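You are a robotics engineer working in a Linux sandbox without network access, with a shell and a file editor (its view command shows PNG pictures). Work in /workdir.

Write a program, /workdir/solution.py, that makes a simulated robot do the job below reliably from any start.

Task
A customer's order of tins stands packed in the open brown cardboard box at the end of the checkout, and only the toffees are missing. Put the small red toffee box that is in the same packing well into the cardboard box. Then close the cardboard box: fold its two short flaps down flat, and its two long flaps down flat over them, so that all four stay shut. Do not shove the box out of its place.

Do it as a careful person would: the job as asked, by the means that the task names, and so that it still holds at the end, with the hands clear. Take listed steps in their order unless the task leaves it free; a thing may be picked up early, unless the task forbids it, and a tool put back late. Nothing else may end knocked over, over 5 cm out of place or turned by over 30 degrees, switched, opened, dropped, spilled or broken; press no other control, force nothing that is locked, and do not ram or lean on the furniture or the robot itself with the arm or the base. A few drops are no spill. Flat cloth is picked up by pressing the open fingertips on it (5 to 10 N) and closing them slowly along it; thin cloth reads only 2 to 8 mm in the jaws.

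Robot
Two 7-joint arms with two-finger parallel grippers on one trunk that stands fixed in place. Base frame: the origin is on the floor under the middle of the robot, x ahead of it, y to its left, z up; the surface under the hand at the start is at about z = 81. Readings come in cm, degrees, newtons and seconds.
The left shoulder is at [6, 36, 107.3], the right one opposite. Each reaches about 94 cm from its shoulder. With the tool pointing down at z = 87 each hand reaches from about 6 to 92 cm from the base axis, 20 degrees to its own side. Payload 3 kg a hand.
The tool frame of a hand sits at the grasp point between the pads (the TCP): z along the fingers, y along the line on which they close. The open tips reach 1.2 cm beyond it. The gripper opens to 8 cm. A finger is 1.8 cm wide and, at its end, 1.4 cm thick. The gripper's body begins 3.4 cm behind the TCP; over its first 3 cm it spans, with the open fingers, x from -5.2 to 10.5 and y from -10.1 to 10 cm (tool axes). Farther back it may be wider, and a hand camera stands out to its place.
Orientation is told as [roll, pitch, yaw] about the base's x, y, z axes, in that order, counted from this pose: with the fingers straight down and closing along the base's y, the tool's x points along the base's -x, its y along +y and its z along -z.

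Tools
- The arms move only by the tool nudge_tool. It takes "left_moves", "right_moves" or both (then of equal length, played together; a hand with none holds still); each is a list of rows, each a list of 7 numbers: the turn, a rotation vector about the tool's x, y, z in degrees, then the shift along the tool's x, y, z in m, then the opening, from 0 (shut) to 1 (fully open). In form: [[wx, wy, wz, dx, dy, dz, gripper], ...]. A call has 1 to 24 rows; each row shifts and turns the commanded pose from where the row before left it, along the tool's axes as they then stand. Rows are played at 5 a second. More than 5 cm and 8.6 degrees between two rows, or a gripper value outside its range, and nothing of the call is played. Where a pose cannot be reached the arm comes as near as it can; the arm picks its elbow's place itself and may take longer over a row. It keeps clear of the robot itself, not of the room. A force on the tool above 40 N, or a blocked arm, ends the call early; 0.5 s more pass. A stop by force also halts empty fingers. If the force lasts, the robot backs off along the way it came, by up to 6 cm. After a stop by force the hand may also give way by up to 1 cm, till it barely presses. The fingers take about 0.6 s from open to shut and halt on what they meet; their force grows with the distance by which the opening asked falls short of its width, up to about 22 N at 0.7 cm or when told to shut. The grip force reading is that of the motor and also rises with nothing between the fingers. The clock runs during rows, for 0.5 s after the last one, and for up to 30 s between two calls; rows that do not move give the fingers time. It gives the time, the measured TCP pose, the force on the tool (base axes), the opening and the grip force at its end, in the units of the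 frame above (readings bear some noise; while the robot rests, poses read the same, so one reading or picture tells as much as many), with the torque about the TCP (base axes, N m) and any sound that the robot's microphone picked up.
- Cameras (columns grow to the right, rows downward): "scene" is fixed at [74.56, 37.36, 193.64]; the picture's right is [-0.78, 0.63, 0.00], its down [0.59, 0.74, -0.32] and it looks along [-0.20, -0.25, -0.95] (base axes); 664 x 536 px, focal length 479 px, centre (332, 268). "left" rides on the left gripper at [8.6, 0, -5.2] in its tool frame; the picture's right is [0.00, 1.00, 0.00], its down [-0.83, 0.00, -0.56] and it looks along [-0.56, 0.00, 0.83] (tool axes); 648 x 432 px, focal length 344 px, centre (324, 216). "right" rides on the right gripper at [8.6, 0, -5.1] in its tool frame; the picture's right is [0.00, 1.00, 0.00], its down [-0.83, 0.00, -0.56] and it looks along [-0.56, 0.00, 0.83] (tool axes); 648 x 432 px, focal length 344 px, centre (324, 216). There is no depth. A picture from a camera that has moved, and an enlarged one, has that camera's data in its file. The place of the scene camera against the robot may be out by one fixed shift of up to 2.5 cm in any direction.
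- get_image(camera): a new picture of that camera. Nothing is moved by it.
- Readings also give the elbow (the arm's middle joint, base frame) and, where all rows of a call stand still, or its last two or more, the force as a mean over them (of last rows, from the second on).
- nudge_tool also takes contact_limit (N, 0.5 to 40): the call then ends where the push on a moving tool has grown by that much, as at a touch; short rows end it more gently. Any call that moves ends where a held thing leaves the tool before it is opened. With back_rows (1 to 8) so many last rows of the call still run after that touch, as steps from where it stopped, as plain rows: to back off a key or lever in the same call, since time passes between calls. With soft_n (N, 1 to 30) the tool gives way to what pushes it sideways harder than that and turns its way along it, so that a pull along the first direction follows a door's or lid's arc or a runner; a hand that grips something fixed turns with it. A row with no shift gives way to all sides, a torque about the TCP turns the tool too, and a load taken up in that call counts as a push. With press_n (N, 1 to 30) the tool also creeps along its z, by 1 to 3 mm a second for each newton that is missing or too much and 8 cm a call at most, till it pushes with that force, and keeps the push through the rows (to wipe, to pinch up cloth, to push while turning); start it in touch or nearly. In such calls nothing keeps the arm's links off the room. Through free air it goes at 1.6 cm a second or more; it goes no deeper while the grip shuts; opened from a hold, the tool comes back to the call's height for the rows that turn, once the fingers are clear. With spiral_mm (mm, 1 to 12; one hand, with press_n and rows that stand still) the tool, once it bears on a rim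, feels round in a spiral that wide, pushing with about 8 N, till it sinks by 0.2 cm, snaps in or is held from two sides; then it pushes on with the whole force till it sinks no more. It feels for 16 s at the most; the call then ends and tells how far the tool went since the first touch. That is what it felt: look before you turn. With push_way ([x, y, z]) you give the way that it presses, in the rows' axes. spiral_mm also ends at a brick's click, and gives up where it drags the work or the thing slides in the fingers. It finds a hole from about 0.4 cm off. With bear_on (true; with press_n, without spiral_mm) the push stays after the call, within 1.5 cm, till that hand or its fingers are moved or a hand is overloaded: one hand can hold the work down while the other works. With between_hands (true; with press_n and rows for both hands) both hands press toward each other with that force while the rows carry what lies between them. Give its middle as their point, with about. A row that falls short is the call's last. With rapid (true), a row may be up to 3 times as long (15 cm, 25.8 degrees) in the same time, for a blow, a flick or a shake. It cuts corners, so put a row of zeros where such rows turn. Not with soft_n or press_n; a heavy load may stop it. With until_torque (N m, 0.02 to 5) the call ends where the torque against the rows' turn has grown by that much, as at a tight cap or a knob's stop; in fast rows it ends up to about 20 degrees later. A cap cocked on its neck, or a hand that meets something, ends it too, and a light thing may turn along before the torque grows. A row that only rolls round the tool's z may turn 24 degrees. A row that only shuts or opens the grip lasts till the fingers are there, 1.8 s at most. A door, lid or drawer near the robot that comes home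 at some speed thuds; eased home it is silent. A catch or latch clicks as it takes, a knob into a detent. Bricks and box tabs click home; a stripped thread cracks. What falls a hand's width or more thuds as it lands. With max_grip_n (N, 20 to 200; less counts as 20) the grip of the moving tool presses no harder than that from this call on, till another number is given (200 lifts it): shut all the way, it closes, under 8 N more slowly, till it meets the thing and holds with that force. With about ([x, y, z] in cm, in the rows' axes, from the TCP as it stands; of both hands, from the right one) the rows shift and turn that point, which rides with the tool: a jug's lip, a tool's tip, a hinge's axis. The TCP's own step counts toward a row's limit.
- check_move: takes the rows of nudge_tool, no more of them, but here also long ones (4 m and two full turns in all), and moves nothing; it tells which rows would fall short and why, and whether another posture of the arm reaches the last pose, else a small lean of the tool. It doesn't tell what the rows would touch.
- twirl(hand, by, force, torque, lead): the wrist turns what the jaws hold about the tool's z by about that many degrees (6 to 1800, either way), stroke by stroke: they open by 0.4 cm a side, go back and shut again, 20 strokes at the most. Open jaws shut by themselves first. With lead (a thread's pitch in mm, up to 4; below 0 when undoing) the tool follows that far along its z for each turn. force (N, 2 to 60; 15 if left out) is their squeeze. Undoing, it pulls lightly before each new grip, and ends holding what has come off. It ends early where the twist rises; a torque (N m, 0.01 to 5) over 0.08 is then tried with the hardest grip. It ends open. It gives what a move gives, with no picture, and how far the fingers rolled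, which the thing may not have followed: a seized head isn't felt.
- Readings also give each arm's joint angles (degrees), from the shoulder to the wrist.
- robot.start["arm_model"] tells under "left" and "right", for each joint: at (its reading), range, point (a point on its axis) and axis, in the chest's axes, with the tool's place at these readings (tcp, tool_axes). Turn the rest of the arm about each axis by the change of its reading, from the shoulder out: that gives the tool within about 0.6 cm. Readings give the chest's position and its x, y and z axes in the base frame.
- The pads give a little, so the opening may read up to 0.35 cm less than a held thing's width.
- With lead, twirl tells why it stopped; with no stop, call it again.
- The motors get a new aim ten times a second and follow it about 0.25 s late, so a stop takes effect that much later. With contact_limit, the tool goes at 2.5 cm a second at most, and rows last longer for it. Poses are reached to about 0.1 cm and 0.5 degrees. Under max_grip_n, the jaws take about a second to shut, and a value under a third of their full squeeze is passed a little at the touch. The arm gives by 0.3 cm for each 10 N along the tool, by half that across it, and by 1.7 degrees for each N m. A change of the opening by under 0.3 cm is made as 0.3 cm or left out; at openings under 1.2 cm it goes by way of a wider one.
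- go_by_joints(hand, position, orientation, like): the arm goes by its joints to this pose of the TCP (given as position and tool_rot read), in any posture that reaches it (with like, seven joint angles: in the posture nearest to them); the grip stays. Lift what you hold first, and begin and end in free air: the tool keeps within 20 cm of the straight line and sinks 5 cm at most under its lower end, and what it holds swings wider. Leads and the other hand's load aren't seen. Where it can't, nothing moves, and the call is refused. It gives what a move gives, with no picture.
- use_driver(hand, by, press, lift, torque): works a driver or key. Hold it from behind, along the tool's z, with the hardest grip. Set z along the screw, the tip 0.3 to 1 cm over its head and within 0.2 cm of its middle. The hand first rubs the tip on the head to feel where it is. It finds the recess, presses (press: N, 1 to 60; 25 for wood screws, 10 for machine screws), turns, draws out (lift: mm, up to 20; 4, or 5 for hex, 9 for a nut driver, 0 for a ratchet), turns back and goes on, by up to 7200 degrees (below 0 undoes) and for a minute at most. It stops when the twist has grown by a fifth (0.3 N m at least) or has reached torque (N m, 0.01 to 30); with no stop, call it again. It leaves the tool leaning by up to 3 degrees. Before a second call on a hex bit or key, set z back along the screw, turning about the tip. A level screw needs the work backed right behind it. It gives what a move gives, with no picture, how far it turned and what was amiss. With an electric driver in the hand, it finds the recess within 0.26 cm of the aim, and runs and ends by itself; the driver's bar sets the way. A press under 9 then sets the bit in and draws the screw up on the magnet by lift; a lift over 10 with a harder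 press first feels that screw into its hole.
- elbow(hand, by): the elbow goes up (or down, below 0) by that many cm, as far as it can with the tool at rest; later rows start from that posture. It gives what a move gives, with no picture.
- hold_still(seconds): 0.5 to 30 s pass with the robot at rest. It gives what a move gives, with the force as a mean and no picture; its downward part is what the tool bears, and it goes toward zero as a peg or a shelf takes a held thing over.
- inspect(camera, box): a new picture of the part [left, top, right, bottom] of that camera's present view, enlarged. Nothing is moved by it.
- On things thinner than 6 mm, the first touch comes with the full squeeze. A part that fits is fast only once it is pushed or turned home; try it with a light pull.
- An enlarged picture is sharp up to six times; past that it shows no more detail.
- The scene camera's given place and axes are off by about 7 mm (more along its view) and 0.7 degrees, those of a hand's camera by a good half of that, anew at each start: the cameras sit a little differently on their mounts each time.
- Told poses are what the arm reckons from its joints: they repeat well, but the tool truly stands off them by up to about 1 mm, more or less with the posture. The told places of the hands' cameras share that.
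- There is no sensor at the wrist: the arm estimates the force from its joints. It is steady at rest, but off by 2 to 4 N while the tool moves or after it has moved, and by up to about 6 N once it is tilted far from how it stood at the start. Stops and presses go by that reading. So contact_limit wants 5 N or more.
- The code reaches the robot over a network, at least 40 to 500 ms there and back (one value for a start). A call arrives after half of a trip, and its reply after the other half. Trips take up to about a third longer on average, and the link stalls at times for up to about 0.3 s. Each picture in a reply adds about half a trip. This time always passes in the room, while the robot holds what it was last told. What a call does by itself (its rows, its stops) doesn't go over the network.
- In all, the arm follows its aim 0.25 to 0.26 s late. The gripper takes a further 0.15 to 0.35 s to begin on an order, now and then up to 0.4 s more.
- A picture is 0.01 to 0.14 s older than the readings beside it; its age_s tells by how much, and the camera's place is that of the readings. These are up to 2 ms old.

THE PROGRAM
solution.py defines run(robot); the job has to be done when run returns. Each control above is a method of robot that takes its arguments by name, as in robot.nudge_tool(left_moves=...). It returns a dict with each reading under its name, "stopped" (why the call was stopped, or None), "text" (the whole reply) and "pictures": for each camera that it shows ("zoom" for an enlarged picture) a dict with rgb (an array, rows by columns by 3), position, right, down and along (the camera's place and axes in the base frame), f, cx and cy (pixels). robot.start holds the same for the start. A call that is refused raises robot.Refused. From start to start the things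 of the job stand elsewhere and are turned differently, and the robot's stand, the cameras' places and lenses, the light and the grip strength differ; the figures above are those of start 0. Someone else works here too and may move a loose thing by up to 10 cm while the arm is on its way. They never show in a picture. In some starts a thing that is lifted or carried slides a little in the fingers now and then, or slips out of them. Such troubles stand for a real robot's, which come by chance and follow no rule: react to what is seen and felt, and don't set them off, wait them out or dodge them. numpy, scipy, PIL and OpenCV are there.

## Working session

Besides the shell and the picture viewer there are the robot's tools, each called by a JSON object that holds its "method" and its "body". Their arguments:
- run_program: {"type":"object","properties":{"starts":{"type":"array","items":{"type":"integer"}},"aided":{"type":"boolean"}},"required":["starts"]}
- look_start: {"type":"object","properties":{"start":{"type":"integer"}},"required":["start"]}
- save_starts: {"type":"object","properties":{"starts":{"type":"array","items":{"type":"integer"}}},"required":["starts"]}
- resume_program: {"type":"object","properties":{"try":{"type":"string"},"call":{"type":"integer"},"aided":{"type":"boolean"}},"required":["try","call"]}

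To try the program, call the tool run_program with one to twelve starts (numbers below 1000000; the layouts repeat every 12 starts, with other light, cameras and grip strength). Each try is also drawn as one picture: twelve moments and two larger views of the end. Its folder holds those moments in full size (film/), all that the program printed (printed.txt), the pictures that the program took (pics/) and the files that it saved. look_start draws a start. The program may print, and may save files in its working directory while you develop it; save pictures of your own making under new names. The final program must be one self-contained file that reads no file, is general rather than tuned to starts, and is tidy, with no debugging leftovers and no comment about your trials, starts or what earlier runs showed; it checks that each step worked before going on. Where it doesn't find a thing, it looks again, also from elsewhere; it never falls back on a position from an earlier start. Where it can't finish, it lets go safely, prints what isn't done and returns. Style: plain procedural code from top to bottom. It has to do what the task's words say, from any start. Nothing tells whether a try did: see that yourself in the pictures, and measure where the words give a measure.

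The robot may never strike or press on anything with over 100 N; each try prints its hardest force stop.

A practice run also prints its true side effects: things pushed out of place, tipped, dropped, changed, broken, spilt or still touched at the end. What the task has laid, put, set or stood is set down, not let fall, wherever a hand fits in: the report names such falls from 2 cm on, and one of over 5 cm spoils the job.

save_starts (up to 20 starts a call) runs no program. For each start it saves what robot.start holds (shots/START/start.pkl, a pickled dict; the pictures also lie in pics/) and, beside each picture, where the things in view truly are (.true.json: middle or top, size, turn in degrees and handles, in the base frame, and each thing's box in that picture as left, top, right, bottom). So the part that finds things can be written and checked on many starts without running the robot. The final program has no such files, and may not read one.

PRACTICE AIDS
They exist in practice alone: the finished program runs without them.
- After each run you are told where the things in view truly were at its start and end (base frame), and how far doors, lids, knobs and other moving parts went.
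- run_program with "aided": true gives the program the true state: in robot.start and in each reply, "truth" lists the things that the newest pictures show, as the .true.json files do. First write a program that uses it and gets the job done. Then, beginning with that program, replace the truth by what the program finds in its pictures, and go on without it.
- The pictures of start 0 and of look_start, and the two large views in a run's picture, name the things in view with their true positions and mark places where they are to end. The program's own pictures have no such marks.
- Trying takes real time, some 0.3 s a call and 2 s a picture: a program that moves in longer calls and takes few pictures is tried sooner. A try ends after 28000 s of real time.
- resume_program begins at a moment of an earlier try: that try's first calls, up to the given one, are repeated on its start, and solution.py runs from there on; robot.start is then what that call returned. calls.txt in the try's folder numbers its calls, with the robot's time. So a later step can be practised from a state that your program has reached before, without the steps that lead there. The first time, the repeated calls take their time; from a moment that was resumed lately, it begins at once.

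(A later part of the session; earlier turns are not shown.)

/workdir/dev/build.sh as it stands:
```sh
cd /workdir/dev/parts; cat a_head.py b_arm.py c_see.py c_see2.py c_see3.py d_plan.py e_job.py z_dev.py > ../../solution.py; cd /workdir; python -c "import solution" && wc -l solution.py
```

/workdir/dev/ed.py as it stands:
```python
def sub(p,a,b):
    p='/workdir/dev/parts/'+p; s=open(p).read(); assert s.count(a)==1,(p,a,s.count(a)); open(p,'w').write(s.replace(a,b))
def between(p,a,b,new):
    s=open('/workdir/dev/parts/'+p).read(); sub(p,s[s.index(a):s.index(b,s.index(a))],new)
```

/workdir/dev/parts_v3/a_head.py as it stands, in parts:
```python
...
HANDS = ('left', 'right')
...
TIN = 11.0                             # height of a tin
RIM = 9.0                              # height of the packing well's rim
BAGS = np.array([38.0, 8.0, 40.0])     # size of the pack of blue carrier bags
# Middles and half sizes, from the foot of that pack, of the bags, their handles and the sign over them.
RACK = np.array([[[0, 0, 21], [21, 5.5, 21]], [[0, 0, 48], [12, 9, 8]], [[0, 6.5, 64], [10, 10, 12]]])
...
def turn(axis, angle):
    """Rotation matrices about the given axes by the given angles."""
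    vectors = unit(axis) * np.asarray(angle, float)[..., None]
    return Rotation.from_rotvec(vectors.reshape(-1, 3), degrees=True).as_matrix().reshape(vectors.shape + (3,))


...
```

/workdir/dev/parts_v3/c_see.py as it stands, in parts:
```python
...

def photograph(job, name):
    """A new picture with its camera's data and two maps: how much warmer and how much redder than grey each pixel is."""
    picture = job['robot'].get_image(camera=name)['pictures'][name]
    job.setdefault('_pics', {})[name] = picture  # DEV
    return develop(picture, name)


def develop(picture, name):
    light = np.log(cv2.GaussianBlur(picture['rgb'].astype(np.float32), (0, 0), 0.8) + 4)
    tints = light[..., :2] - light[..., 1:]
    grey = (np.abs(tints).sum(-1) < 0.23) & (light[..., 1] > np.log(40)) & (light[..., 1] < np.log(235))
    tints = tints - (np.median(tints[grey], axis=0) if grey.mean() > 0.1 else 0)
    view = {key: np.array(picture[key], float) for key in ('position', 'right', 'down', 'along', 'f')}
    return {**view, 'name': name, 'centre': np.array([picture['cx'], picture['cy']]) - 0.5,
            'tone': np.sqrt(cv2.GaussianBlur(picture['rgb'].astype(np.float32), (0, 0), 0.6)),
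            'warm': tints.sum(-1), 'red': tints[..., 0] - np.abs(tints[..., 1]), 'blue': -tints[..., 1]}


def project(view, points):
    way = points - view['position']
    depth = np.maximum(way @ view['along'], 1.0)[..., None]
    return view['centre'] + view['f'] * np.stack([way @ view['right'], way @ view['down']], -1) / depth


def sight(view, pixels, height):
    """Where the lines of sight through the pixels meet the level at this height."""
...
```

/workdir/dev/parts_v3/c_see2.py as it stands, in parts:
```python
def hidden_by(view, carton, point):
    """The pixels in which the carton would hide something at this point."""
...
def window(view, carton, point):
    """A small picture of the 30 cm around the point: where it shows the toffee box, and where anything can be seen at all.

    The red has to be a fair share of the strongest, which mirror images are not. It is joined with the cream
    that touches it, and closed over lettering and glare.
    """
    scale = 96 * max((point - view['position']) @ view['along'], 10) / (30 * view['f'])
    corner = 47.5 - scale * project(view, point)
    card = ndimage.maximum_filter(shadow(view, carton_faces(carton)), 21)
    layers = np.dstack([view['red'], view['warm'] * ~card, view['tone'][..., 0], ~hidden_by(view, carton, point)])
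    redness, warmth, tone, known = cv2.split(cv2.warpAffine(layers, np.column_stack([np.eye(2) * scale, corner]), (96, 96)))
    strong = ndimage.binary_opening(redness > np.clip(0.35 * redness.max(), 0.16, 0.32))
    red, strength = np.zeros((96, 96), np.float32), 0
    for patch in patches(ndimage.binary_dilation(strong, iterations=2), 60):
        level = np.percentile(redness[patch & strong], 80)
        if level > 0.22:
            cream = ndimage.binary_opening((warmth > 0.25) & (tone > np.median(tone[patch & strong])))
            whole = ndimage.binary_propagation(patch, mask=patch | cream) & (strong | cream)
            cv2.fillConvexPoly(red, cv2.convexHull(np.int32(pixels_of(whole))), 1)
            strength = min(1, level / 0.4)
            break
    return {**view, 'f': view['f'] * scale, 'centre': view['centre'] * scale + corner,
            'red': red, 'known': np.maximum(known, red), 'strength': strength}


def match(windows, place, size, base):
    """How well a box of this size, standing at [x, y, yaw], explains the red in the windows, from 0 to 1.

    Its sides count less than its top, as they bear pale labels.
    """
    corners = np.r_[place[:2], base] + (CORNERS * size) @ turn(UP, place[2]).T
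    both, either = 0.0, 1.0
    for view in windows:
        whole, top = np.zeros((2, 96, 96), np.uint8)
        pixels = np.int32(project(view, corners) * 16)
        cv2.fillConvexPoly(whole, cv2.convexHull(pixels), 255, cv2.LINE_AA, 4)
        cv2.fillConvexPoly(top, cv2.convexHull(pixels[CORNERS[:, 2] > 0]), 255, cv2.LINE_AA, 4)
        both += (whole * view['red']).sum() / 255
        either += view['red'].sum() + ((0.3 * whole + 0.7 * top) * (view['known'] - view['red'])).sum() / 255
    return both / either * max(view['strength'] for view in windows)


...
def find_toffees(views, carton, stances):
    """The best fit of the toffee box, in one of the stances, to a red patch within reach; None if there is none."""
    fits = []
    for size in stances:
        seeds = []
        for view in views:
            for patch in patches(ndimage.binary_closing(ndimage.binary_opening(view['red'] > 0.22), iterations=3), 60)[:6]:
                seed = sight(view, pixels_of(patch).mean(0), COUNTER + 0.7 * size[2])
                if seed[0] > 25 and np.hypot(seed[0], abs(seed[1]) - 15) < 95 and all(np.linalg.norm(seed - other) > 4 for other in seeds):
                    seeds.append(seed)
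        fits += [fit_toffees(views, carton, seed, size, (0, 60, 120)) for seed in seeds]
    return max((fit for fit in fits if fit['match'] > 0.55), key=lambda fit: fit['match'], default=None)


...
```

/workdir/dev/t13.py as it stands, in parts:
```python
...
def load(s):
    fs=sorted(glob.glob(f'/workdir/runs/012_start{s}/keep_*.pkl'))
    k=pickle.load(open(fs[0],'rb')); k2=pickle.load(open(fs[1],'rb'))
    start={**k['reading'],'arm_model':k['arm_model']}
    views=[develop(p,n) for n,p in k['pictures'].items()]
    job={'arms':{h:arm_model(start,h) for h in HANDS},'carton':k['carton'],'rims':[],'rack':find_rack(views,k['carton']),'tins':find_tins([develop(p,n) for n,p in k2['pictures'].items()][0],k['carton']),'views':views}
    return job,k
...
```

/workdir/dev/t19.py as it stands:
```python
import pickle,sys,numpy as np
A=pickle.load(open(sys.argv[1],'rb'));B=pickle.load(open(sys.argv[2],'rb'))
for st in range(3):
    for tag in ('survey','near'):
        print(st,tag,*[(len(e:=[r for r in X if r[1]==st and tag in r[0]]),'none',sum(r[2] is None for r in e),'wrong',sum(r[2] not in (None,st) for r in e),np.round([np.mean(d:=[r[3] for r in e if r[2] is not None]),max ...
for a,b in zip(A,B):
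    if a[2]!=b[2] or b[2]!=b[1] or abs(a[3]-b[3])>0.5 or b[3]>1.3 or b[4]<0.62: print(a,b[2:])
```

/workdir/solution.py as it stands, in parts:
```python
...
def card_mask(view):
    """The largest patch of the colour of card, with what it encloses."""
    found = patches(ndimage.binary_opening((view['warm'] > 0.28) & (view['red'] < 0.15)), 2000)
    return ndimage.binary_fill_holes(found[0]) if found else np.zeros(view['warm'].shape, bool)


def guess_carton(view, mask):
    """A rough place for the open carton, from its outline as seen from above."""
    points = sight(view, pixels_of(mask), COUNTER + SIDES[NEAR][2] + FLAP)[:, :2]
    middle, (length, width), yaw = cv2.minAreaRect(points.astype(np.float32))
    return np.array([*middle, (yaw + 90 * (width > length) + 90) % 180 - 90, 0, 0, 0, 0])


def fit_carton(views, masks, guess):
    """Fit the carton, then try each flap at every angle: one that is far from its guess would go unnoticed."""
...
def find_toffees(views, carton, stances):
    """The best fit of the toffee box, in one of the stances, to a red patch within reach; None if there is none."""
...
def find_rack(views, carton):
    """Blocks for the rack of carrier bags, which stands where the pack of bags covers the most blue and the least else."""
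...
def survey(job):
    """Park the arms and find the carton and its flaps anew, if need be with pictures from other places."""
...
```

View /workdir/dev/a.png

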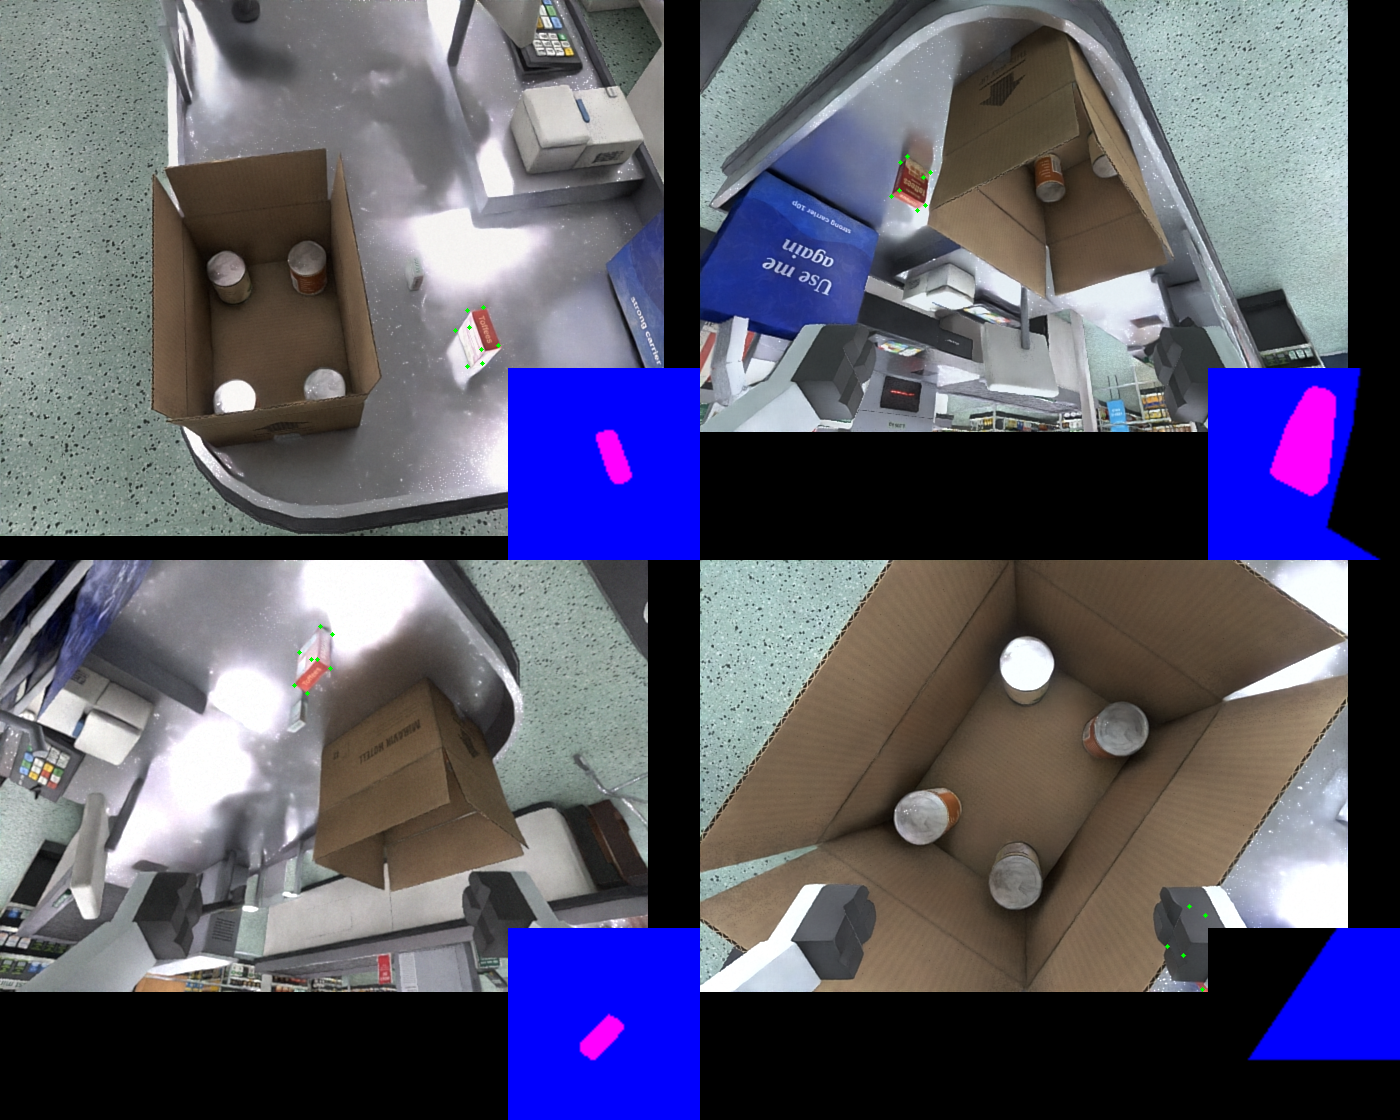

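```bash
cd /workdir; time python dev/t18.py /tmp/before.pkl '012*' '029*' '032*' '009*'; PYTHONPATH=dev python - <<'E'
from ed import *
between('c_see.py','def photograph','def project','''def photograph(job, name):
    picture = job['robot'].get_image(camera=name)['pictures'][name]
    job.setdefault('_pics', {})[name] = picture  # DEV
    return develop(picture, name)


def develop(picture, name):
    """A picture's camera data, with maps of how much warmer, redder and bluer than grey each pixel is.

    One more map tells how plainly a pixel shows the work: little in glare, and not at all behind the open fingers.
    """
    rgb, centre = picture['rgb'].astype(np.float32), np.array([picture['cx'], picture['cy']]) - 0.5
    light = np.log(cv2.GaussianBlur(rgb, (0, 0), 0.8) + 4)
    tints = light[..., :2] - light[..., 1:]
    grey = (np.abs(tints).sum(-1) < 0.23) & (light[..., 1] > np.log(40)) & (light[..., 1] < np.log(235))
    tints = tints - (np.median(tints[grey], axis=0) if grey.mean() > 0.1 else 0)
    down, right = (np.indices(grey.shape) - centre[::-1, None, None]) / picture['f']
    fingers = (down > 0.28) & (np.abs(right) > 0.35) & (name in HANDS)
    view = {key: np.array(picture[key], float) for key in ('position', 'right', 'down', 'along', 'f')}
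    return {**view, 'name': name, 'centre': centre, 'tone': np.sqrt(cv2.GaussianBlur(rgb, (0, 0), 0.6)),
            'warm': tints.sum(-1), 'red': tints[..., 0] - np.abs(tints[..., 1]), 'blue': -tints[..., 1],
            'plain': np.float32(np.where(light.min(-1) > np.log(215), 0.4, 1) * ~fingers)}


''')
sub('c_see2.py',"~hidden_by(view, carton, point)])","view['plain'] * ~hidden_by(view, carton, point)])")
E
bash dev/build.sh; python dev/t18.py /tmp/after.pkl '012*' '029*' '032*' '009*'; python dev/t19.py /tmp/before.pkl /tmp/after.pkl; python dev/t25.py
```

```text
1193 solution.py
0 survey (137, 'none', 0, 'wrong', 1, array([0.5 , 1.7 , 0.85])) (137, 'none', 0, 'wrong', 1, array([0.5 , 1.6 , 0.86]))
0 near (54, 'none', 0, 'wrong', 0, array([0.38, 1.  , 0.84])) (54, 'none', 0, 'wrong', 0, array([0.39, 0.9 , 0.85]))
1 survey (22, 'none', 0, 'wrong', 1, array([0.93, 1.7 , 0.76])) (22, 'none', 0, 'wrong', 1, array([0.9 , 1.7 , 0.76]))
1 near (11, 'none', 0, 'wrong', 0, array([0.51, 0.9 , 0.84])) (11, 'none', 0, 'wrong', 0, array([0.55, 0.9 , 0.84]))
2 survey (56, 'none', 1, 'wrong', 1, array([0.77, 2.3 , 0.83])) (56, 'none', 0, 'wrong', 1, array([0.82, 2.8 , 0.84]))
2 near (17, 'none', 0, 'wrong', 0, array([0.94, 3.1 , 0.88])) (17, 'none', 0, 'wrong', 0, array([0.86, 2.5 , 0.89]))
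('02949_09_near', 2, 2, 1.6, 0.84, False) (2, 1.4, 0.85, False)
('02951_12_survey', 1, 1, 1.5, 0.61, True) (1, 1.5, 0.63, True)
('02951_13_survey', 1, 1, 1.6, 0.6, True) (1, 1.6, 0.61, True)
('02957_05_survey', 0, 2, 1.7, 0.75, False) (2, 1.6, 0.75, False)
('02958_07_survey', 1, 1, 1.7, 0.82, True) (1, 1.7, 0.82, True)
('02958_08_survey', 1, 1, 1.6, 0.84, True) (1, 1.6, 0.84, True)
('03250_04_survey', 1, 2, 1.6, 0.86, False) (2, 1.7, 0.87, False)
('03250_06_survey', 2, 2, 2.0, 0.71, False) (2, 2.4, 0.73, False)
('03254_09_near', 2, 2, 3.1, 0.82, False) (2, 2.5, 0.83, False)
('03254_12_near', 2, 2, 1.8, 0.84, False) (2, 1.7, 0.85, False)
('03256_12_survey', 0, 0, 1.4, 0.75, True) (0, 1.4, 0.75, True)
('03256_13_survey', 0, 0, 1.5, 0.75, True) (0, 1.5, 0.75, True)
('03263_03_survey', 2, None) (2, 2.8, 0.6, False)
('03266_05_survey', 2, 0, 2.3, 0.82, False) (0, 2.4, 0.82, False)
('03269_13_survey', 0, 0, 1.6, 0.71, True) (0, 1.6, 0.71, True)
('03269_14_survey', 0, 0, 1.5, 0.71, True) (0, 1.5, 0.71, True)
012_start48 [[0.93, 0.16, 0.15], [0.93, 0.09, 0.07]]
012_start49 [[0.9, 0.26, 0.0], [0.9, 0.17, 0.0]]
012_start50 [[0.83, 0.0, 0.0], [0.83, 0.0, 0.0]]
012_start51 [[0.89, 0.0, 0.0], [0.89, 0.06, 0.0]]
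012_start52 [[0.82, 0.0, 0.0], [0.82, 0.0, 0.0]]
012_start53 [[0.84, 0.0, 0.0], [0.84, 0.0, 0.0]]
012_start54 [[0.81, 0.0, 0.0], [0.81, 0.0, 0.0]]
012_start55 [[0.89, 0.0, 0.0], [0.89, 0.0, 0.0]]
012_start56 [[0.91, 0.0, 0.0], [0.91, 0.0, 0.0]]
012_start57 [[0.89, 0.0, 0.0], [0.89, 0.0, 0.0]]
012_start58 [[0.8, 0.0, 0.0], [0.81, 0.0, 0.0]]
012_start59 [[0.88, 0.0, 0.0], [0.88, 0.0, 0.0]]
032_start50 [[0.83, 0.0, 0.0], [0.83, 0.0, 0.0]]
032_start54 [[0.79, 0.0, 0.0], [0.79, 0.0, 0.0]]
032_start55 [[0.88, 0.0, 0.0], [0.88, 0.0, 0.0]]
032_start56 [[0.9, 0.0, 0.42], [0.9, 0.0, 0.42]]
032_start60 [[0.91, 0.18, 0.17], [0.91, 0.1, 0.08]]
032_start61 [[0.85, 0.0, 0.0], [0.85, 0.0, 0.0]]
032_start63 [[0.73, 0.0, 0.0], [0.74, 0.0, 0.0]]
032_start65 [[0.85, 0.0, 0.0], [0.85, 0.0, 0.0]]
032_start66 [[0.86, 0.23, 0.28], [0.86, 0.13, 0.12]]
032_start67 [[0.89, 0.0, 0.0], [0.89, 0.0, 0.0]]
032_start68 [[0.94, 0.0, 0.0], [0.94, 0.0, 0.0]]
032_start69 [[0.9, 0.0, 0.0], [0.86, 0.04, 0.0]]
034_start100 [[0.7, 0.0, 0.0], [0.7, 0.05, 0.0]]
034_start101 [[0.86, 0.0, 0.37], [0.86, 0.0, 0.37]]
034_start102 [[0.86, 0.0, 0.0], [0.86, 0.0, 0.0]]
034_start103 [[0.89, 0.0, 0.0], [0.89, 0.0, 0.0]]
034_start104 [[0.87, 0.0, 0.0], [0.87, 0.0, 0.0]]
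034_start105 [[0.89, 0.0, 0.36], [0.89, 0.0, 0.36]]
034_start106 [[0.81, 0.0, 0.0], [0.81, 0.0, 0.0]]
034_start107 [[0.88, 0.0, 0.0], [0.88, 0.0, 0.0]]
034_start108 [[0.89, 0.0, 0.0], [0.89, 0.0, 0.0]]
034_start109 [[0.83, 0.0, 0.0], [0.83, 0.0, 0.0]]
034_start110 [[0.86, 0.0, 0.0], [0.86, 0.0, 0.0]]
034_start111 [[0.86, 0.0, 0.0], [0.87, 0.0, 0.0]]
real	0m52.679s
user	1m41.408s
sys	0m1.154s
```

```bash
cd /workdir; PYTHONPATH=dev python - <<'E'
from ed import *
sub('c_see2.py',"fit['match'] > 0.55","fit['match'] > 0.5")
E
bash dev/build.sh; ls shots | tr '\n' ' '; ls shots/$(ls shots | head -1)/ shots/$(ls shots | head -1)/pics; python -c "
import json,glob
f=sorted(glob.glob('shots/*/pics/*scene*.true.json'))[0]; print(open(f).read()[:1500])"
```

```text
1193 solution.py
0 1 10 11 12 13 14 15 16 17 18 19 2 20 21 22 23 24 25 26 27 28 29 3 30 31 4 5 6 7 8 9 shots/0/:
pics
start.pkl

shots/0/pics:
000_left.json
000_left.png
000_left.true.json
000_right.json
000_right.png
000_right.true.json
000_scene.json
000_scene.png
000_scene.true.json
{"time_s": 0.0, "things": [{"name": "toffee box", "centre": [62.0, 2.0, 87.0], "size": [8.0, 3.2, 12.0], "yaw": 153.0, "tilt": 0, "foot_top_z": [81.0, 93.0], "box": [259, 251, 294, 277]}, {"name": "cardboard box", "centre": [66.1, 27.3, 92.3], "size": [37.8, 27.8, 22.7], "yaw": 2.0, "tilt": 0, "foot_top_z": [81.0, 103.7], "box": [208, 241, 455, 485]}, {"name": "sixth cardboard box right flap", "centre": [85.4, 28.0, 110.6], "handles": [[86.0, 28.1, 116.8]], "moves": "turns", "axis": [-0.04, 1.0, 0.0], "pivot": [84.8, 28.0, 103.7], "now": 5.0, "shut_open": [-90.0, 60.0], "box": [182, 357, 300, 496]}, {"name": "sixth cardboard box left flap", "centre": [46.6, 26.6, 110.5], "handles": [[45.8, 26.6, 116.8]], "moves": "turns", "axis": [0.04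, -1.0, 0.0], "pivot": [47.4, 26.6, 103.7], "now": 7.0, "shut_open": [-90.0, 60.0], "box": [361, 209, 480, 342]}, {"name": "sixth cardboard box front flap", "centre": [66.7, 12.9, 111.0], "handles": [[66.7, 12.3, 117.1]], "moves": "turns", "axis": [1.0, 0.04, 0.0], "pivot": [66.6, 13.6, 104.2], "now": 6.0, "shut_open": [-90.0, 60.0], "box": [182, 206, 359, 362]}, {"name": "sixth cardboard box back flap", "centre": [65.6, 41.5, 111.0], "handles": [[65.6, 41.9, 117.2]], "moves": "turns", "axis": [-1.0, -0.04, 0.0], "pivot": [65.6, 41.0, 104.2], "now": 4.0, "shut_open": [-90.0, 60.0], "box": [299, 333, 480, 499]}]}
```

{"method": "save_starts", "body": {"starts": [1000,1001,1002,1003,1004,1005,1006,1007,1008,1009,1010,1011,1012,1013,1014,1015,1016,1017,1018,1019]}}

```text
shots/1000: start.pkl, pics/000_scene.true.json, pics/000_right.true.json, pics/000_left.true.json
shots/1001: start.pkl, pics/000_scene.true.json, pics/000_right.true.json, pics/000_left.true.json
shots/1002: start.pkl, pics/000_scene.true.json, pics/000_right.true.json, pics/000_left.true.json
shots/1003: start.pkl, pics/000_scene.true.json, pics/000_right.true.json, pics/000_left.true.json
shots/1004: start.pkl, pics/000_scene.true.json, pics/000_right.true.json, pics/000_left.true.json
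shots/1005: start.pkl, pics/000_scene.true.json, pics/000_right.true.json, pics/000_left.true.json
shots/1006: start.pkl, pics/000_scene.true.json, pics/000_right.true.json, pics/000_left.true.json
shots/1007: start.pkl, pics/000_scene.true.json, pics/000_right.true.json, pics/000_left.true.json
shots/1008: start.pkl, pics/000_scene.true.json, pics/000_right.true.json, pics/000_left.true.json
shots/1009: start.pkl, pics/000_scene.true.json, pics/000_right.true.json, pics/000_left.true.json
shots/1010: start.pkl, pics/000_scene.true.json, pics/000_right.true.json, pics/000_left.true.json
shots/1011: start.pkl, pics/000_scene.true.json, pics/000_right.true.json, pics/000_left.true.json
shots/1012: start.pkl, pics/000_scene.true.json, pics/000_right.true.json, pics/000_left.true.json
shots/1013: start.pkl, pics/000_scene.true.json, pics/000_right.true.json, pics/000_left.true.json
shots/1014: start.pkl, pics/000_scene.true.json, pics/000_right.true.json, pics/000_left.true.json
shots/1015: start.pkl, pics/000_scene.true.json, pics/000_right.true.json, pics/000_left.true.json
shots/1016: start.pkl, pics/000_scene.true.json, pics/000_right.true.json, pics/000_left.true.json
shots/1017: start.pkl, pics/000_scene.true.json, pics/000_right.true.json, pics/000_left.true.json
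shots/1018: start.pkl, pics/000_scene.true.json, pics/000_right.true.json, pics/000_left.true.json
shots/1019: start.pkl, pics/000_scene.true.json, pics/000_right.true.json, pics/000_left.true.json
```

{"method": "save_starts", "body": {"starts": [1020,1021,1022,1023,1024,1025,1026,1027,1028,1029,1030,1031,1032,1033,1034,1035,1036,1037,1038,1039]}}

```text
shots/1020: start.pkl, pics/000_scene.true.json, pics/000_right.true.json, pics/000_left.true.json
shots/1021: start.pkl, pics/000_scene.true.json, pics/000_right.true.json, pics/000_left.true.json
shots/1022: start.pkl, pics/000_scene.true.json, pics/000_right.true.json, pics/000_left.true.json
shots/1023: start.pkl, pics/000_scene.true.json, pics/000_right.true.json, pics/000_left.true.json
shots/1024: start.pkl, pics/000_scene.true.json, pics/000_right.true.json, pics/000_left.true.json
shots/1025: start.pkl, pics/000_scene.true.json, pics/000_right.true.json, pics/000_left.true.json
shots/1026: start.pkl, pics/000_scene.true.json, pics/000_right.true.json, pics/000_left.true.json
shots/1027: start.pkl, pics/000_scene.true.json, pics/000_right.true.json, pics/000_left.true.json
shots/1028: start.pkl, pics/000_scene.true.json, pics/000_right.true.json, pics/000_left.true.json
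shots/1029: start.pkl, pics/000_scene.true.json, pics/000_right.true.json, pics/000_left.true.json
shots/1030: start.pkl, pics/000_scene.true.json, pics/000_right.true.json, pics/000_left.true.json
shots/1031: start.pkl, pics/000_scene.true.json, pics/000_right.true.json, pics/000_left.true.json
shots/1032: start.pkl, pics/000_scene.true.json, pics/000_right.true.json, pics/000_left.true.json
shots/1033: start.pkl, pics/000_scene.true.json, pics/000_right.true.json, pics/000_left.true.json
shots/1034: start.pkl, pics/000_scene.true.json, pics/000_right.true.json, pics/000_left.true.json
shots/1035: start.pkl, pics/000_scene.true.json, pics/000_right.true.json, pics/000_left.true.json
shots/1036: start.pkl, pics/000_scene.true.json, pics/000_right.true.json, pics/000_left.true.json
shots/1037: start.pkl, pics/000_scene.true.json, pics/000_right.true.json, pics/000_left.true.json
shots/1038: start.pkl, pics/000_scene.true.json, pics/000_right.true.json, pics/000_left.true.json
shots/1039: start.pkl, pics/000_scene.true.json, pics/000_right.true.json, pics/000_left.true.json
```

```bash
cd /workdir; cat > dev/t27.py <<'E'
import pickle,glob,sys,json,numpy as np
sys.path.insert(0,'/workdir')
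import solution as S
from multiprocessing import Pool
def one(s):
    st=pickle.load(open(f'shots/{s}/start.pkl','rb'))
    T={t['name']:t for f in glob.glob(f'shots/{s}/pics/*.true.json') for t in json.load(open(f))['things']}
    views=[S.develop(st['pictures'][n],n) for n in ('scene','left','right')]
    masks=[S.card_mask(v) for v in views]
    G=[S.guess_carton(v,m) for v,m in zip(views,masks) if v['along'][2]<-0.85 and m.any()]
    c,shifts,share=S.fit_carton(views,masks,G[0])
    views=[{**v,'position':v['position']+d} for v,d in zip(views,shifts)]
    t=S.find_toffees(views,c,S.STANCES); r=S.find_rack(views,c)
    tt=T.get('toffee box',{'centre':[0,0,0]})
    stats=[]
    for n in ('scene','left','right'):
        rgb=st['pictures'][n]['rgb']; stats.append(int(np.median(rgb)))
    return f"{s} L{s%12:2d} share {share:.2f} err {c[:2]-T['cardboard box']['centre'][:2]} fl {c[3:]-[7,5,6,4]} toffee {None if not t else (round(t['match'],2),t['size'][2],round(float(np.linalg.norm(t['top'][:2]-tt['centre'][:2])),1))} rack {r[0][0][:2] if r else None} {stats}".replace('np.float64','')
if __name__=='__main__':
    with Pool(2) as p:
        for l in p.imap(one,sorted(range(1000,1040),key=lambda s:s%12)): print(l,flush=True)
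E
python dev/t27.py
```

```text
1008 L 0 share 0.71 err [ 0.5 -0.3] fl [ 0.5  0.4 -0.6 -6.3] toffee ((0.71), (8.0), 1.4) rack [ 57.  -47.3] [129, 131, 111]
1020 L 0 share 0.71 err [-0.1 -0.1] fl [  0.3 -20.7  -3.7   0.9] toffee ((0.8), (12.0), 0.3) rack [ 54.2 -44.7] [127, 145, 90]
1032 L 0 share 0.74 err [0.1 0.2] fl [-7.  -0.5 -0.3  0.6] toffee ((0.84), (12.0), 0.2) rack [ 58.5 -48.2] [126, 174, 101]
1009 L 1 share 0.79 err [-0.1  0.1] fl [-0.6  0.7 -0.5  0.5] toffee ((0.82), (12.0), 0.2) rack [ 50.2 -57.2] [105, 125, 92]
1021 L 1 share 0.82 err [0.1 0.3] fl [-0.4  0.3  1.7 -0.9] toffee ((0.84), (12.0), 0.1) rack [ 50.1 -57.3] [119, 136, 91]
1033 L 1 share 0.78 err [0.2 0.3] fl [-0.2 -0.6  0.1 -0. ] toffee ((0.85), (12.0), 0.2) rack [ 50.7 -57.2] [108, 128, 98]
1010 L 2 share 0.79 err [ 0.1 -0.2] fl [-0.   0.7  0.4  1. ] toffee ((0.83), (12.0), 0.2) rack [ 47.5 -57.6] [133, 116, 103]
1022 L 2 share 0.77 err [-0.4 -0.5] fl [0.1 1.7 0.7 0.4] toffee None rack [ 47.  -57.5] [129, 137, 120]
1034 L 2 share 0.75 err [0.1 0.1] fl [-0.5 -2.  -2.5  0.3] toffee ((0.78), (12.0), 0.1) rack [ 48.5 -58.2] [117, 135, 95]
1011 L 3 share 0.82 err [0.2 0.3] fl [-1.6 -0.1 -0.4  0.3] toffee ((0.89), (12.0), 0.7) rack [ 61.3 -50.8] [141, 144, 119]
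1023 L 3 share 0.83 err [-0.3  0.2] fl [1.  0.9 1.1 0.2] toffee ((0.8), (12.0), 0.4) rack [ 60.8 -51.7] [120, 139, 83]
1035 L 3 share 0.71 err [ 0.1 -0. ] fl [-5.   0.5  0.5 -3.8] toffee ((0.82), (12.0), 0.6) rack [ 61.9 -51.8] [117, 135, 110]
1000 L 4 share 0.79 err [-0.4  0. ] fl [-0.6  1.6  0.8  0.6] toffee ((0.63), (12.0), 0.1) rack [ 54.3 -53.8] [120, 185, 88]
1012 L 4 share 0.67 err [ 0.1 -0.2] fl [  0.9 -95.    0.4   0.9] toffee ((0.8), (12.0), 1.0) rack [ 54.  -56.9] [104, 122, 104]
1024 L 4 share 0.64 err [0.  0.1] fl [  7.6 -95.    1.5  -1.7] toffee ((0.74), (12.0), 0.9) rack [ 54.5 -57.7] [122, 140, 121]
1036 L 4 share 0.75 err [0.1 0.1] fl [-0.1  1.2  1.   0.7] toffee ((0.73), (12.0), 0.6) rack [ 53.7 -56.8] [109, 151, 98]
1001 L 5 share 0.76 err [-0.1 -0.1] fl [-77.    3.2   1.4  -1.7] toffee ((0.77), (3.2), 29.3) rack [ 54.2 -64. ] [138, 142, 107]
1013 L 5 share 0.74 err [-0.  -0.3] fl [-1.6  0.5  1.3 -1.1] toffee ((0.86), (12.0), 0.4) rack [ 51.3 -59.2] [112, 142, 123]
1025 L 5 share 0.77 err [0.  0.2] fl [0.1 1.7 1.1 0.2] toffee ((0.87), (12.0), 0.1) rack [ 53.  -62.1] [103, 136, 92]
1037 L 5 share 0.75 err [0.4 0.1] fl [-57.    1.2   0.4   0.4] toffee ((0.82), (12.0), 0.4) rack [ 55.2 -62.3] [135, 141, 82]
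1002 L 6 share 0.87 err [ 0.1 -0.1] fl [0.1 1.2 0.7 1.2] toffee ((0.73), (12.0), 0.3) rack [ 53.5 -59.9] [92, 130, 87]
1014 L 6 share 0.72 err [-0.9 -0.3] fl [-77.    6.5  -1.    1.4] toffee ((0.86), (8.0), 41.6) rack [ 59.8 -66.3] [103, 120, 83]
1026 L 6 share 0.75 err [ 0.  -0.1] fl [-1.   0.2  0.5 -0.1] toffee ((0.8), (12.0), 0.1) rack [ 51.  -58.2] [126, 126, 81]
1038 L 6 share 0.78 err [0.  0.1] fl [-0.2  1.7  1.   0.8] toffee ((0.82), (12.0), 0.2) rack [ 53.2 -59.6] [84, 119, 85]
1003 L 7 share 0.76 err [-0.5  0.4] fl [ 0.8 -3.6  1.  -3.4] toffee ((0.81), (12.0), 0.7) rack [ 47.9 -60. ] [124, 103, 97]
1015 L 7 share 0.76 err [-0.2 -0.2] fl [0.2 1.4 1.2 0.5] toffee ((0.85), (12.0), 0.4) rack [ 50.  -62.5] [86, 124, 90]
1027 L 7 share 0.73 err [-0.7 -0.3] fl [-0.2  1.6  0.5  1.4] toffee ((0.84), (12.0), 1.6) rack [ 52.6 -65.6] [100, 131, 98]
1039 L 7 share 0.75 err [ 0.2 -0.1] fl [-0.9  0.7  0.1  0.2] toffee ((0.85), (12.0), 0.8) rack [ 49.6 -61.5] [125, 109, 106]
1004 L 8 share 0.83 err [-0.1 -0.1] fl [-67.    2.6  -0.2   2.1] toffee ((0.93), (12.0), 28.2) rack [ 57.5 -75.4] [101, 115, 93]
1016 L 8 share 0.83 err [-0.1 -0.1] fl [-77.    2.3   1.    0.7] toffee ((0.82), (12.0), 0.3) rack [ 52.4 -76. ] [112, 107, 93]
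1028 L 8 share 0.70 err [-0.4 -0.4] fl [ -0.1 -95.    0.9   0. ] toffee ((0.82), (12.0), 0.5) rack [ 52.9 -72.3] [128, 112, 93]
1005 L 9 share 0.84 err [-0.1 -0.4] fl [-0.7  0.9  0.2  0.4] toffee ((0.79), (12.0), 0.6) rack [ 52.3 -61.9] [126, 138, 97]
1017 L 9 share 0.85 err [-0.3  0.1] fl [-6.8 -0.5  1.  -0.1] toffee ((0.84), (12.0), 0.4) rack [ 51.5 -60.3] [132, 144, 120]
1029 L 9 share 0.84 err [ 0.  -0.4] fl [ -0.6   0.2 -10.1  -0.1] toffee ((0.74), (12.0), 0.5) rack [ 51.8 -61.4] [107, 128, 109]
1006 L10 share 0.72 err [-0.2  0.2] fl [  0.7 -95.    1.1   0.4] toffee ((0.75), (12.0), 0.1) rack [ 53.1 -52. ] [129, 163, 91]
1018 L10 share 0.80 err [0.3 0. ] fl [0.4 1.3 1.1 0.2] toffee ((0.74), (12.0), 0.8) rack [ 54.2 -52.9] [109, 153, 97]
1030 L10 share 0.64 err [-0.1  0.2] fl [0.6 0.5 0.9 0.5] toffee ((0.81), (12.0), 0.6) rack [ 52.1 -51.3] [96, 157, 99]
1007 L11 share 0.79 err [-0.2 -0.2] fl [-1.   1.3  0.7  1. ] toffee ((0.89), (12.0), 0.9) rack [ 60.5 -50.1] [125, 138, 97]
1019 L11 share 0.77 err [-0.4 -0.1] fl [-0.2  1.2  0.7  0.6] toffee ((0.83), (12.0), 0.5) rack [ 59.5 -48.7] [107, 137, 91]
1031 L11 share 0.77 err [-0.  -0.2] fl [-0.8 -1.9  1.4 -2.6] toffee ((0.84), (12.0), 0.3) rack [ 55.9 -45.2] [100, 155, 90]
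```

```bash
cd /workdir; cat > dev/t28.py <<'E'
import pickle,glob,sys,numpy as np,cv2,zlib
sys.path.insert(0,'/workdir')
import solution as S
from multiprocessing import Pool
def aug(p,rng):
    x=p['rgb'].astype(np.float32)/255
    x=x**rng.uniform(0.85,1.18)*rng.uniform(0.75,1.3)*rng.uniform(0.94,1.06,3)
    x=cv2.GaussianBlur(x,(0,0),rng.uniform(0.1,1.0))*255+rng.normal(size=x.shape)*rng.uniform(0,4)
    return {**p,'rgb':np.clip(x,0,255).astype(np.uint8)}
def one(f):
    k=pickle.load(open(f,'rb')); rng=np.random.default_rng(zlib.crc32(f.encode())+int(sys.argv[1])); ref=k['carton']
    if ref is None: return None
    views=[S.develop(aug(p,rng),n) for n,p in k['pictures'].items()]
    masks=[S.card_mask(v) for v in views]
    G=[S.guess_carton(v,m) for v,m in zip(views,masks) if v['along'][2]<-0.85 and m.any()]
    if k['estimate'] is not None: G=[k['estimate']]
    c,shifts,share=S.fit_carton(views,masks,G[0])
    views=[{**v,'position':v['position']+d} for v,d in zip(views,shifts)]
    t=None; e=0
    if (ref[3:]>-30).all():
        t=S.find_toffees(views,c,S.STANCES); e=99 if not t else np.linalg.norm(t['top'][:2]-k['toffee']['centre'][:2])
    return f[5:-4],share,c-ref,t['match'] if t else 1,e
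if __name__=='__main__':
    fs=sorted(glob.glob('runs/012_*/keep*survey.pkl')+glob.glob('runs/032_*/keep_01*survey.pkl')+glob.glob('runs/009_*/keep*survey.pkl'))
    with Pool(2) as p: R=[r for r in p.map(one,fs,4) if r]
    print(len(R),'share',np.round(np.percentile([r[1] for r in R],[0,5,50])*100),'err max',np.abs([r[2] for r in R]).max(0),'rms',np.sqrt(np.mean([r[2]**2 for r in R],0)))
    for r in R:
        if r[1]<0.76 or np.abs(r[2][:2]).max()>1 or np.abs(r[2][3:]).max()>5 or r[3]<0.62 or r[4]>1.5: print(r[0],round(r[1],2),r[2],round(r[3],2),round(r[4],1))
E
time python dev/t28.py 1; python dev/t28.py 2
```

```text
multiprocessing.pool.RemoteTraceback: 
"""
Traceback (most recent call last):
  File "/workdir/dev/t28.py", line 16, in one
    if k['estimate'] is not None: G=[k['estimate']]
       ~^^^^^^^^^^^^
KeyError: 'estimate'
"""

The above exception was the direct cause of the following exception:

Traceback (most recent call last):
  File "/workdir/dev/t28.py", line 25, in <module>
    with Pool(2) as p: R=[r for r in p.map(one,fs,4) if r]
                                     ~~~~~^^^^^^^^^^
KeyError: 'estimate'

real	0m30.357s
user	0m54.782s
sys	0m1.080s
multiprocessing.pool.RemoteTraceback: 
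"""
Traceback (most recent call last):
  File "/workdir/dev/t28.py", line 16, in one
    if k['estimate'] is not None: G=[k['estimate']]
       ~^^^^^^^^^^^^
KeyError: 'estimate'
"""

The above exception was the direct cause of the following exception:

Traceback (most recent call last):
  File "/workdir/dev/t28.py", line 25, in <module>
    with Pool(2) as p: R=[r for r in p.map(one,fs,4) if r]
                                     ~~~~~^^^^^^^^^^
KeyError: 'estimate'
```

```bash
cd /workdir; sed -i "s/+glob.glob('runs\/009_\*\/keep\*survey.pkl')//" dev/t28.py; time python dev/t28.py 1 2>&1 | tail -30; python dev/t28.py 2 2>&1 | tail -30
```

```text
105 share [73. 84. 91.] err max [1.  0.6 0.7 7.3 5.6 2.2 7.5] rms [0.4 0.3 0.3 0.8 1.1 1.1 1.2]
012_start48/keep_07_survey 0.8 [ 0.4 -0.4  0.1  0.   0.   0.4 -7.5] 1 0
012_start57/keep_01_survey 0.9 [-0.1 -0.   0.6 -7.3  0.9  1.1 -0.8] 0.88 0.1
032_start54/keep_01_survey 0.91 [-0.7 -0.1  0.5 -0.2  1.   0.5  0.3] 0.84 132.7
032_start60/keep_01_survey 0.73 [ 0.  -0.4  0.1 -0.8 -5.6 -0.9  0.8] 0.93 0.6
105 share [66. 84. 92.] err max [1.  0.7 0.7 7.4 6.5 2.8 2.5] rms [0.4 0.3 0.3 1.1 1.3 1.  1. ]
012_start57/keep_01_survey 0.91 [-0.1 -0.1  0.7 -7.4  1.1  0.8 -0.3] 0.89 0.1
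032_start60/keep_01_survey 0.66 [ 0.  -0.4 -0.1 -1.  -5.5 -0.6  1.2] 0.94 0.6
032_start61/keep_01_survey 0.8 [-0.5  0.1  0.4 -7.   6.5  2.8 -1.6] 0.8 0.3
real	0m24.898s
user	0m48.097s
sys	0m0.762s
```

```bash
cd /workdir; cat > dev/t29.py <<'E'
import sys; sys.path.insert(0,'/workdir/dev'); sys.argv=['',1]
from t28 import *
f='runs/032_start54/keep_01_survey.pkl'
k=pickle.load(open(f,'rb')); rng=np.random.default_rng(zlib.crc32(f.encode())+1)
P={n:aug(p,rng) for n,p in k['pictures'].items()}
views=[S.develop(p,n) for n,p in P.items()]; c=k['carton']
t=S.find_toffees(views,c,S.STANCES); print(t,c); T=[]
for v,(n,p) in zip(views,P.items()):
    im=p['rgb'][:,:,::-1].copy()
    for q in S.project(v,t['top']-t['size'][2]*S.UP+(S.CORNERS*t['size'])@S.turn(S.UP,t['yaw']).T): cv2.circle(im,tuple(np.int32(q)),2,(0,255,0),-1)
    T.append(cv2.copyMakeBorder(im,0,300,0,300,0)[:540,:660])
cv2.imwrite('dev/a.png',np.hstack(T))
E
python dev/t29.py
```

```text
{'top': array([38.9, 97.6, 93. ]), 'yaw': np.float64(35.09127880693317), 'size': array([ 8. ,  3.2, 12. ]), 'match': np.float64(0.9062093434934727)} [64.   1.6 -1.4  7.   5.   6.   4. ]
```

View /workdir/dev/a.png

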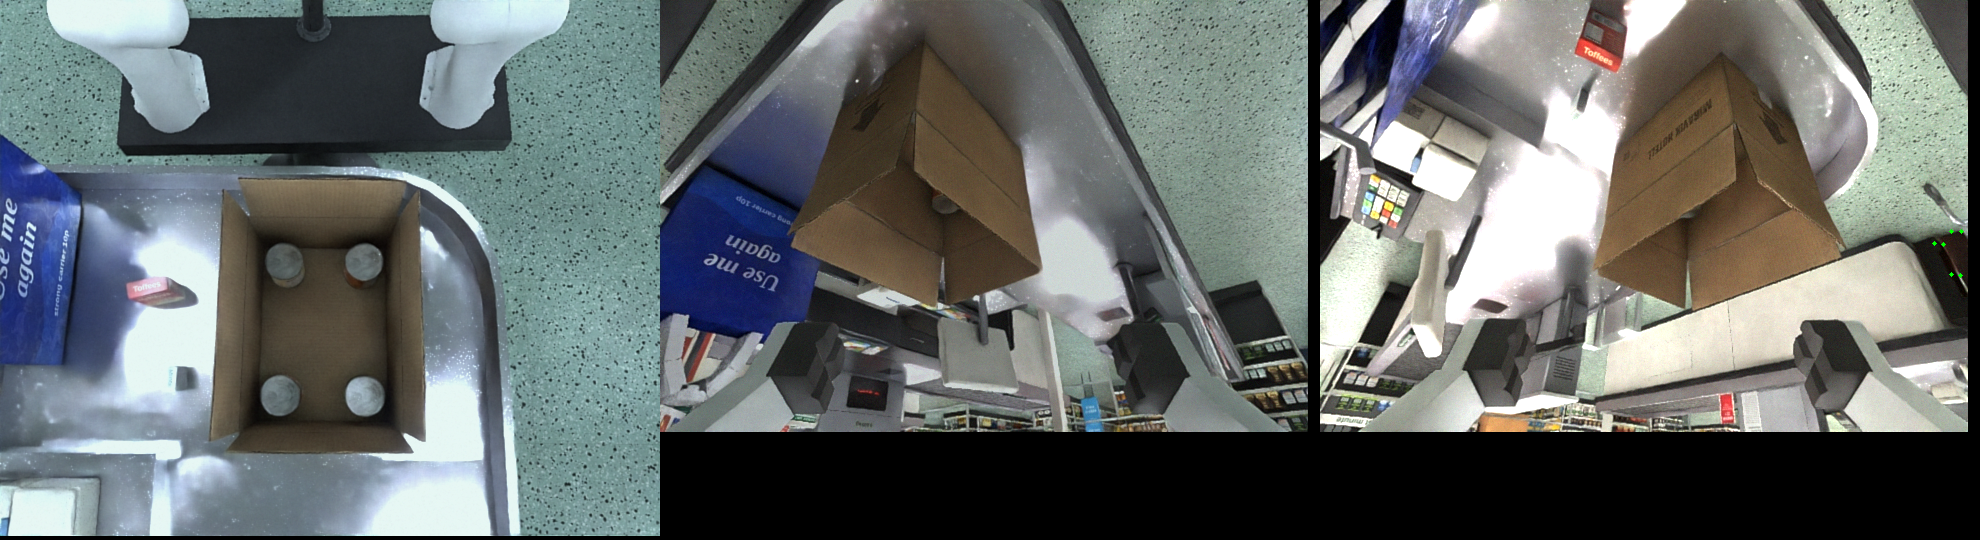

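```bash
cd /workdir; PYTHONPATH=dev python - <<'E'
from ed import *
sub('c_see2.py',"""                if seed[0] > 25 and np.hypot(seed[0], abs(seed[1]) - 15) < 95 and all(np.linalg.norm(seed - other) > 4 for other in seeds):
""","""                if seed[0] > 25 and np.linalg.norm(seed[:2] - carton[:2]) < WELL and all(np.linalg.norm(seed - old) > 4 for old in seeds):
""")
sub('c_see2.py',"to a red patch within reach;","to a red patch in the packing well;")
sub('c_see2.py',"both, either = 0.0, 1.0","both, either = 0.0, 50.0")
sub('c_see2.py',"Its sides count less than its top, as they bear pale labels.","Its sides count less than its top, as they bear pale labels. A mere speck of red never matches well.")
sub('a_head.py',"RIM = 9.0                              # height of the packing well's rim\n","RIM = 9.0                              # height of the packing well's rim\nWELL = 65.0                            # the packing well ends within this distance of the carton's middle\n")
E
bash dev/build.sh; cp /tmp/after.pkl /tmp/before.pkl; python dev/t18.py /tmp/after.pkl '012*' '029*' '032*' '009*'; python dev/t19.py /tmp/before.pkl /tmp/after.pkl;  for i in 1 3 4 5; do python dev/t28.py $i; done
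```

```text
1194 solution.py
0 survey (137, 'none', 0, 'wrong', 1, array([0.5 , 1.6 , 0.86])) (137, 'none', 0, 'wrong', 1, array([0.5 , 1.6 , 0.82]))
0 near (54, 'none', 0, 'wrong', 0, array([0.39, 0.9 , 0.85])) (54, 'none', 0, 'wrong', 0, array([0.39, 0.9 , 0.77]))
1 survey (22, 'none', 0, 'wrong', 1, array([0.9 , 1.7 , 0.76])) (22, 'none', 0, 'wrong', 1, array([0.9 , 1.9 , 0.73]))
1 near (11, 'none', 0, 'wrong', 0, array([0.55, 0.9 , 0.84])) (11, 'none', 0, 'wrong', 0, array([0.52, 0.9 , 0.77]))
2 survey (56, 'none', 0, 'wrong', 1, array([0.82, 2.8 , 0.84])) (56, 'none', 0, 'wrong', 1, array([0.81, 2.8 , 0.83]))
2 near (17, 'none', 0, 'wrong', 0, array([0.86, 2.5 , 0.89])) (17, 'none', 0, 'wrong', 0, array([0.84, 2.5 , 0.83]))
('00939_06_survey', 0, 0, 0.5, 0.64, True) (0, 0.5, 0.6, True)
('02950_09_near', 1, 1, 0.4, 0.65, False) (1, 0.3, 0.6, False)
('02951_12_survey', 1, 1, 1.5, 0.63, True) (1, 1.5, 0.59, True)
('02951_13_survey', 1, 1, 1.6, 0.61, True) (1, 1.6, 0.58, True)
('02957_05_survey', 0, 2, 1.6, 0.75, False) (2, 1.6, 0.74, False)
('02958_07_survey', 1, 1, 1.7, 0.82, True) (1, 1.9, 0.79, True)
('02958_08_survey', 1, 1, 1.6, 0.84, True) (1, 1.6, 0.81, True)
('03250_04_survey', 1, 2, 1.7, 0.87, False) (2, 1.7, 0.85, False)
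('03250_06_survey', 2, 2, 2.4, 0.73, False) (2, 2.4, 0.71, False)
('03254_09_near', 2, 2, 2.5, 0.83, False) (2, 2.5, 0.77, False)
('03254_12_near', 2, 2, 1.7, 0.85, False) (2, 1.6, 0.79, False)
('03256_12_survey', 0, 0, 1.4, 0.75, True) (0, 1.4, 0.67, True)
('03256_13_survey', 0, 0, 1.5, 0.75, True) (0, 1.4, 0.68, True)
('03263_03_survey', 2, 2, 2.8, 0.6, False) (2, 2.8, 0.58, False)
('03266_05_survey', 2, 0, 2.4, 0.82, False) (0, 2.3, 0.78, False)
('03269_13_survey', 0, 0, 1.6, 0.71, True) (0, 1.5, 0.67, True)
('03269_14_survey', 0, 0, 1.5, 0.71, True) (0, 1.5, 0.67, True)
105 share [73. 84. 91.] err max [1.  0.6 0.7 7.3 5.6 2.2 7.5] rms [0.4 0.3 0.3 0.8 1.1 1.1 1.2]
012_start48/keep_07_survey 0.8 [ 0.4 -0.4  0.1  0.   0.   0.4 -7.5] 1 0
012_start57/keep_01_survey 0.9 [-0.1 -0.   0.6 -7.3  0.9  1.1 -0.8] 0.85 0.1
032_start60/keep_01_survey 0.73 [ 0.  -0.4  0.1 -0.8 -5.6 -0.9  0.8] 0.9 0.6
105 share [78. 85. 92.] err max [1.  0.6 0.7 7.1 6.6 2.7 2.3] rms [0.4 0.3 0.3 1.1 1.2 1.  0.9]
012_start52/keep_03_survey 0.88 [ 0.  -0.1  0.2 -0.5 -1.9  1.3 -0.8] 0.83 53.4
012_start57/keep_01_survey 0.93 [-0.1 -0.1  0.7 -7.1  1.1  1.  -0.5] 0.84 0.1
032_start61/keep_01_survey 0.78 [-0.5  0.1  0.4 -7.   6.6  2.7 -1.7] 0.76 0.3
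105 share [81. 86. 92.] err max [1.  0.6 0.7 7.3 6.6 2.7 2.3] rms [0.4 0.3 0.3 1.1 1.2 1.  0.9]
012_start57/keep_01_survey 0.91 [-0.1 -0.1  0.7 -7.   1.   0.9 -0.4] 0.84 0.1
032_start61/keep_01_survey 0.81 [-0.5  0.1  0.4 -7.3  6.6  2.7 -1.5] 0.78 0.3
105 share [61. 86. 92.] err max [ 1.   0.6  0.7 27.   7.6  3.9  7.7] rms [0.4 0.3 0.3 2.8 1.2 1.1 1.2]
012_start48/keep_01_survey 0.8 [ 0.4 -0.5  0.2 -0.5  1.  -0.5 -7.7] 0.9 0.3
012_start57/keep_01_survey 0.9 [-0.1 -0.1  0.7 -7.2  1.2  0.9 -0.3] 0.83 0.1
032_start63/keep_01_survey 0.61 [  0.2   0.   -0.5 -27.   -7.6  -3.9  -1.7] 0.8 1.1
```

```bash
cd /workdir; sed -i "s#^f=.*#f=A[1]#; s#sys.argv=\['',1\]#A=sys.argv#; s#encode())+1)#encode())+int(A[2]))#" dev/t29.py; python dev/t29.py runs/012_start52/keep_03_survey.pkl 3
```

```text
{'top': array([93. , 23.7, 84.2]), 'yaw': np.float64(88.20302509876717), 'size': array([12. ,  8. ,  3.2]), 'match': np.float64(0.7723530338481897)} [70.9 18.1 -4.1 36.   5.   6.   4. ]
```

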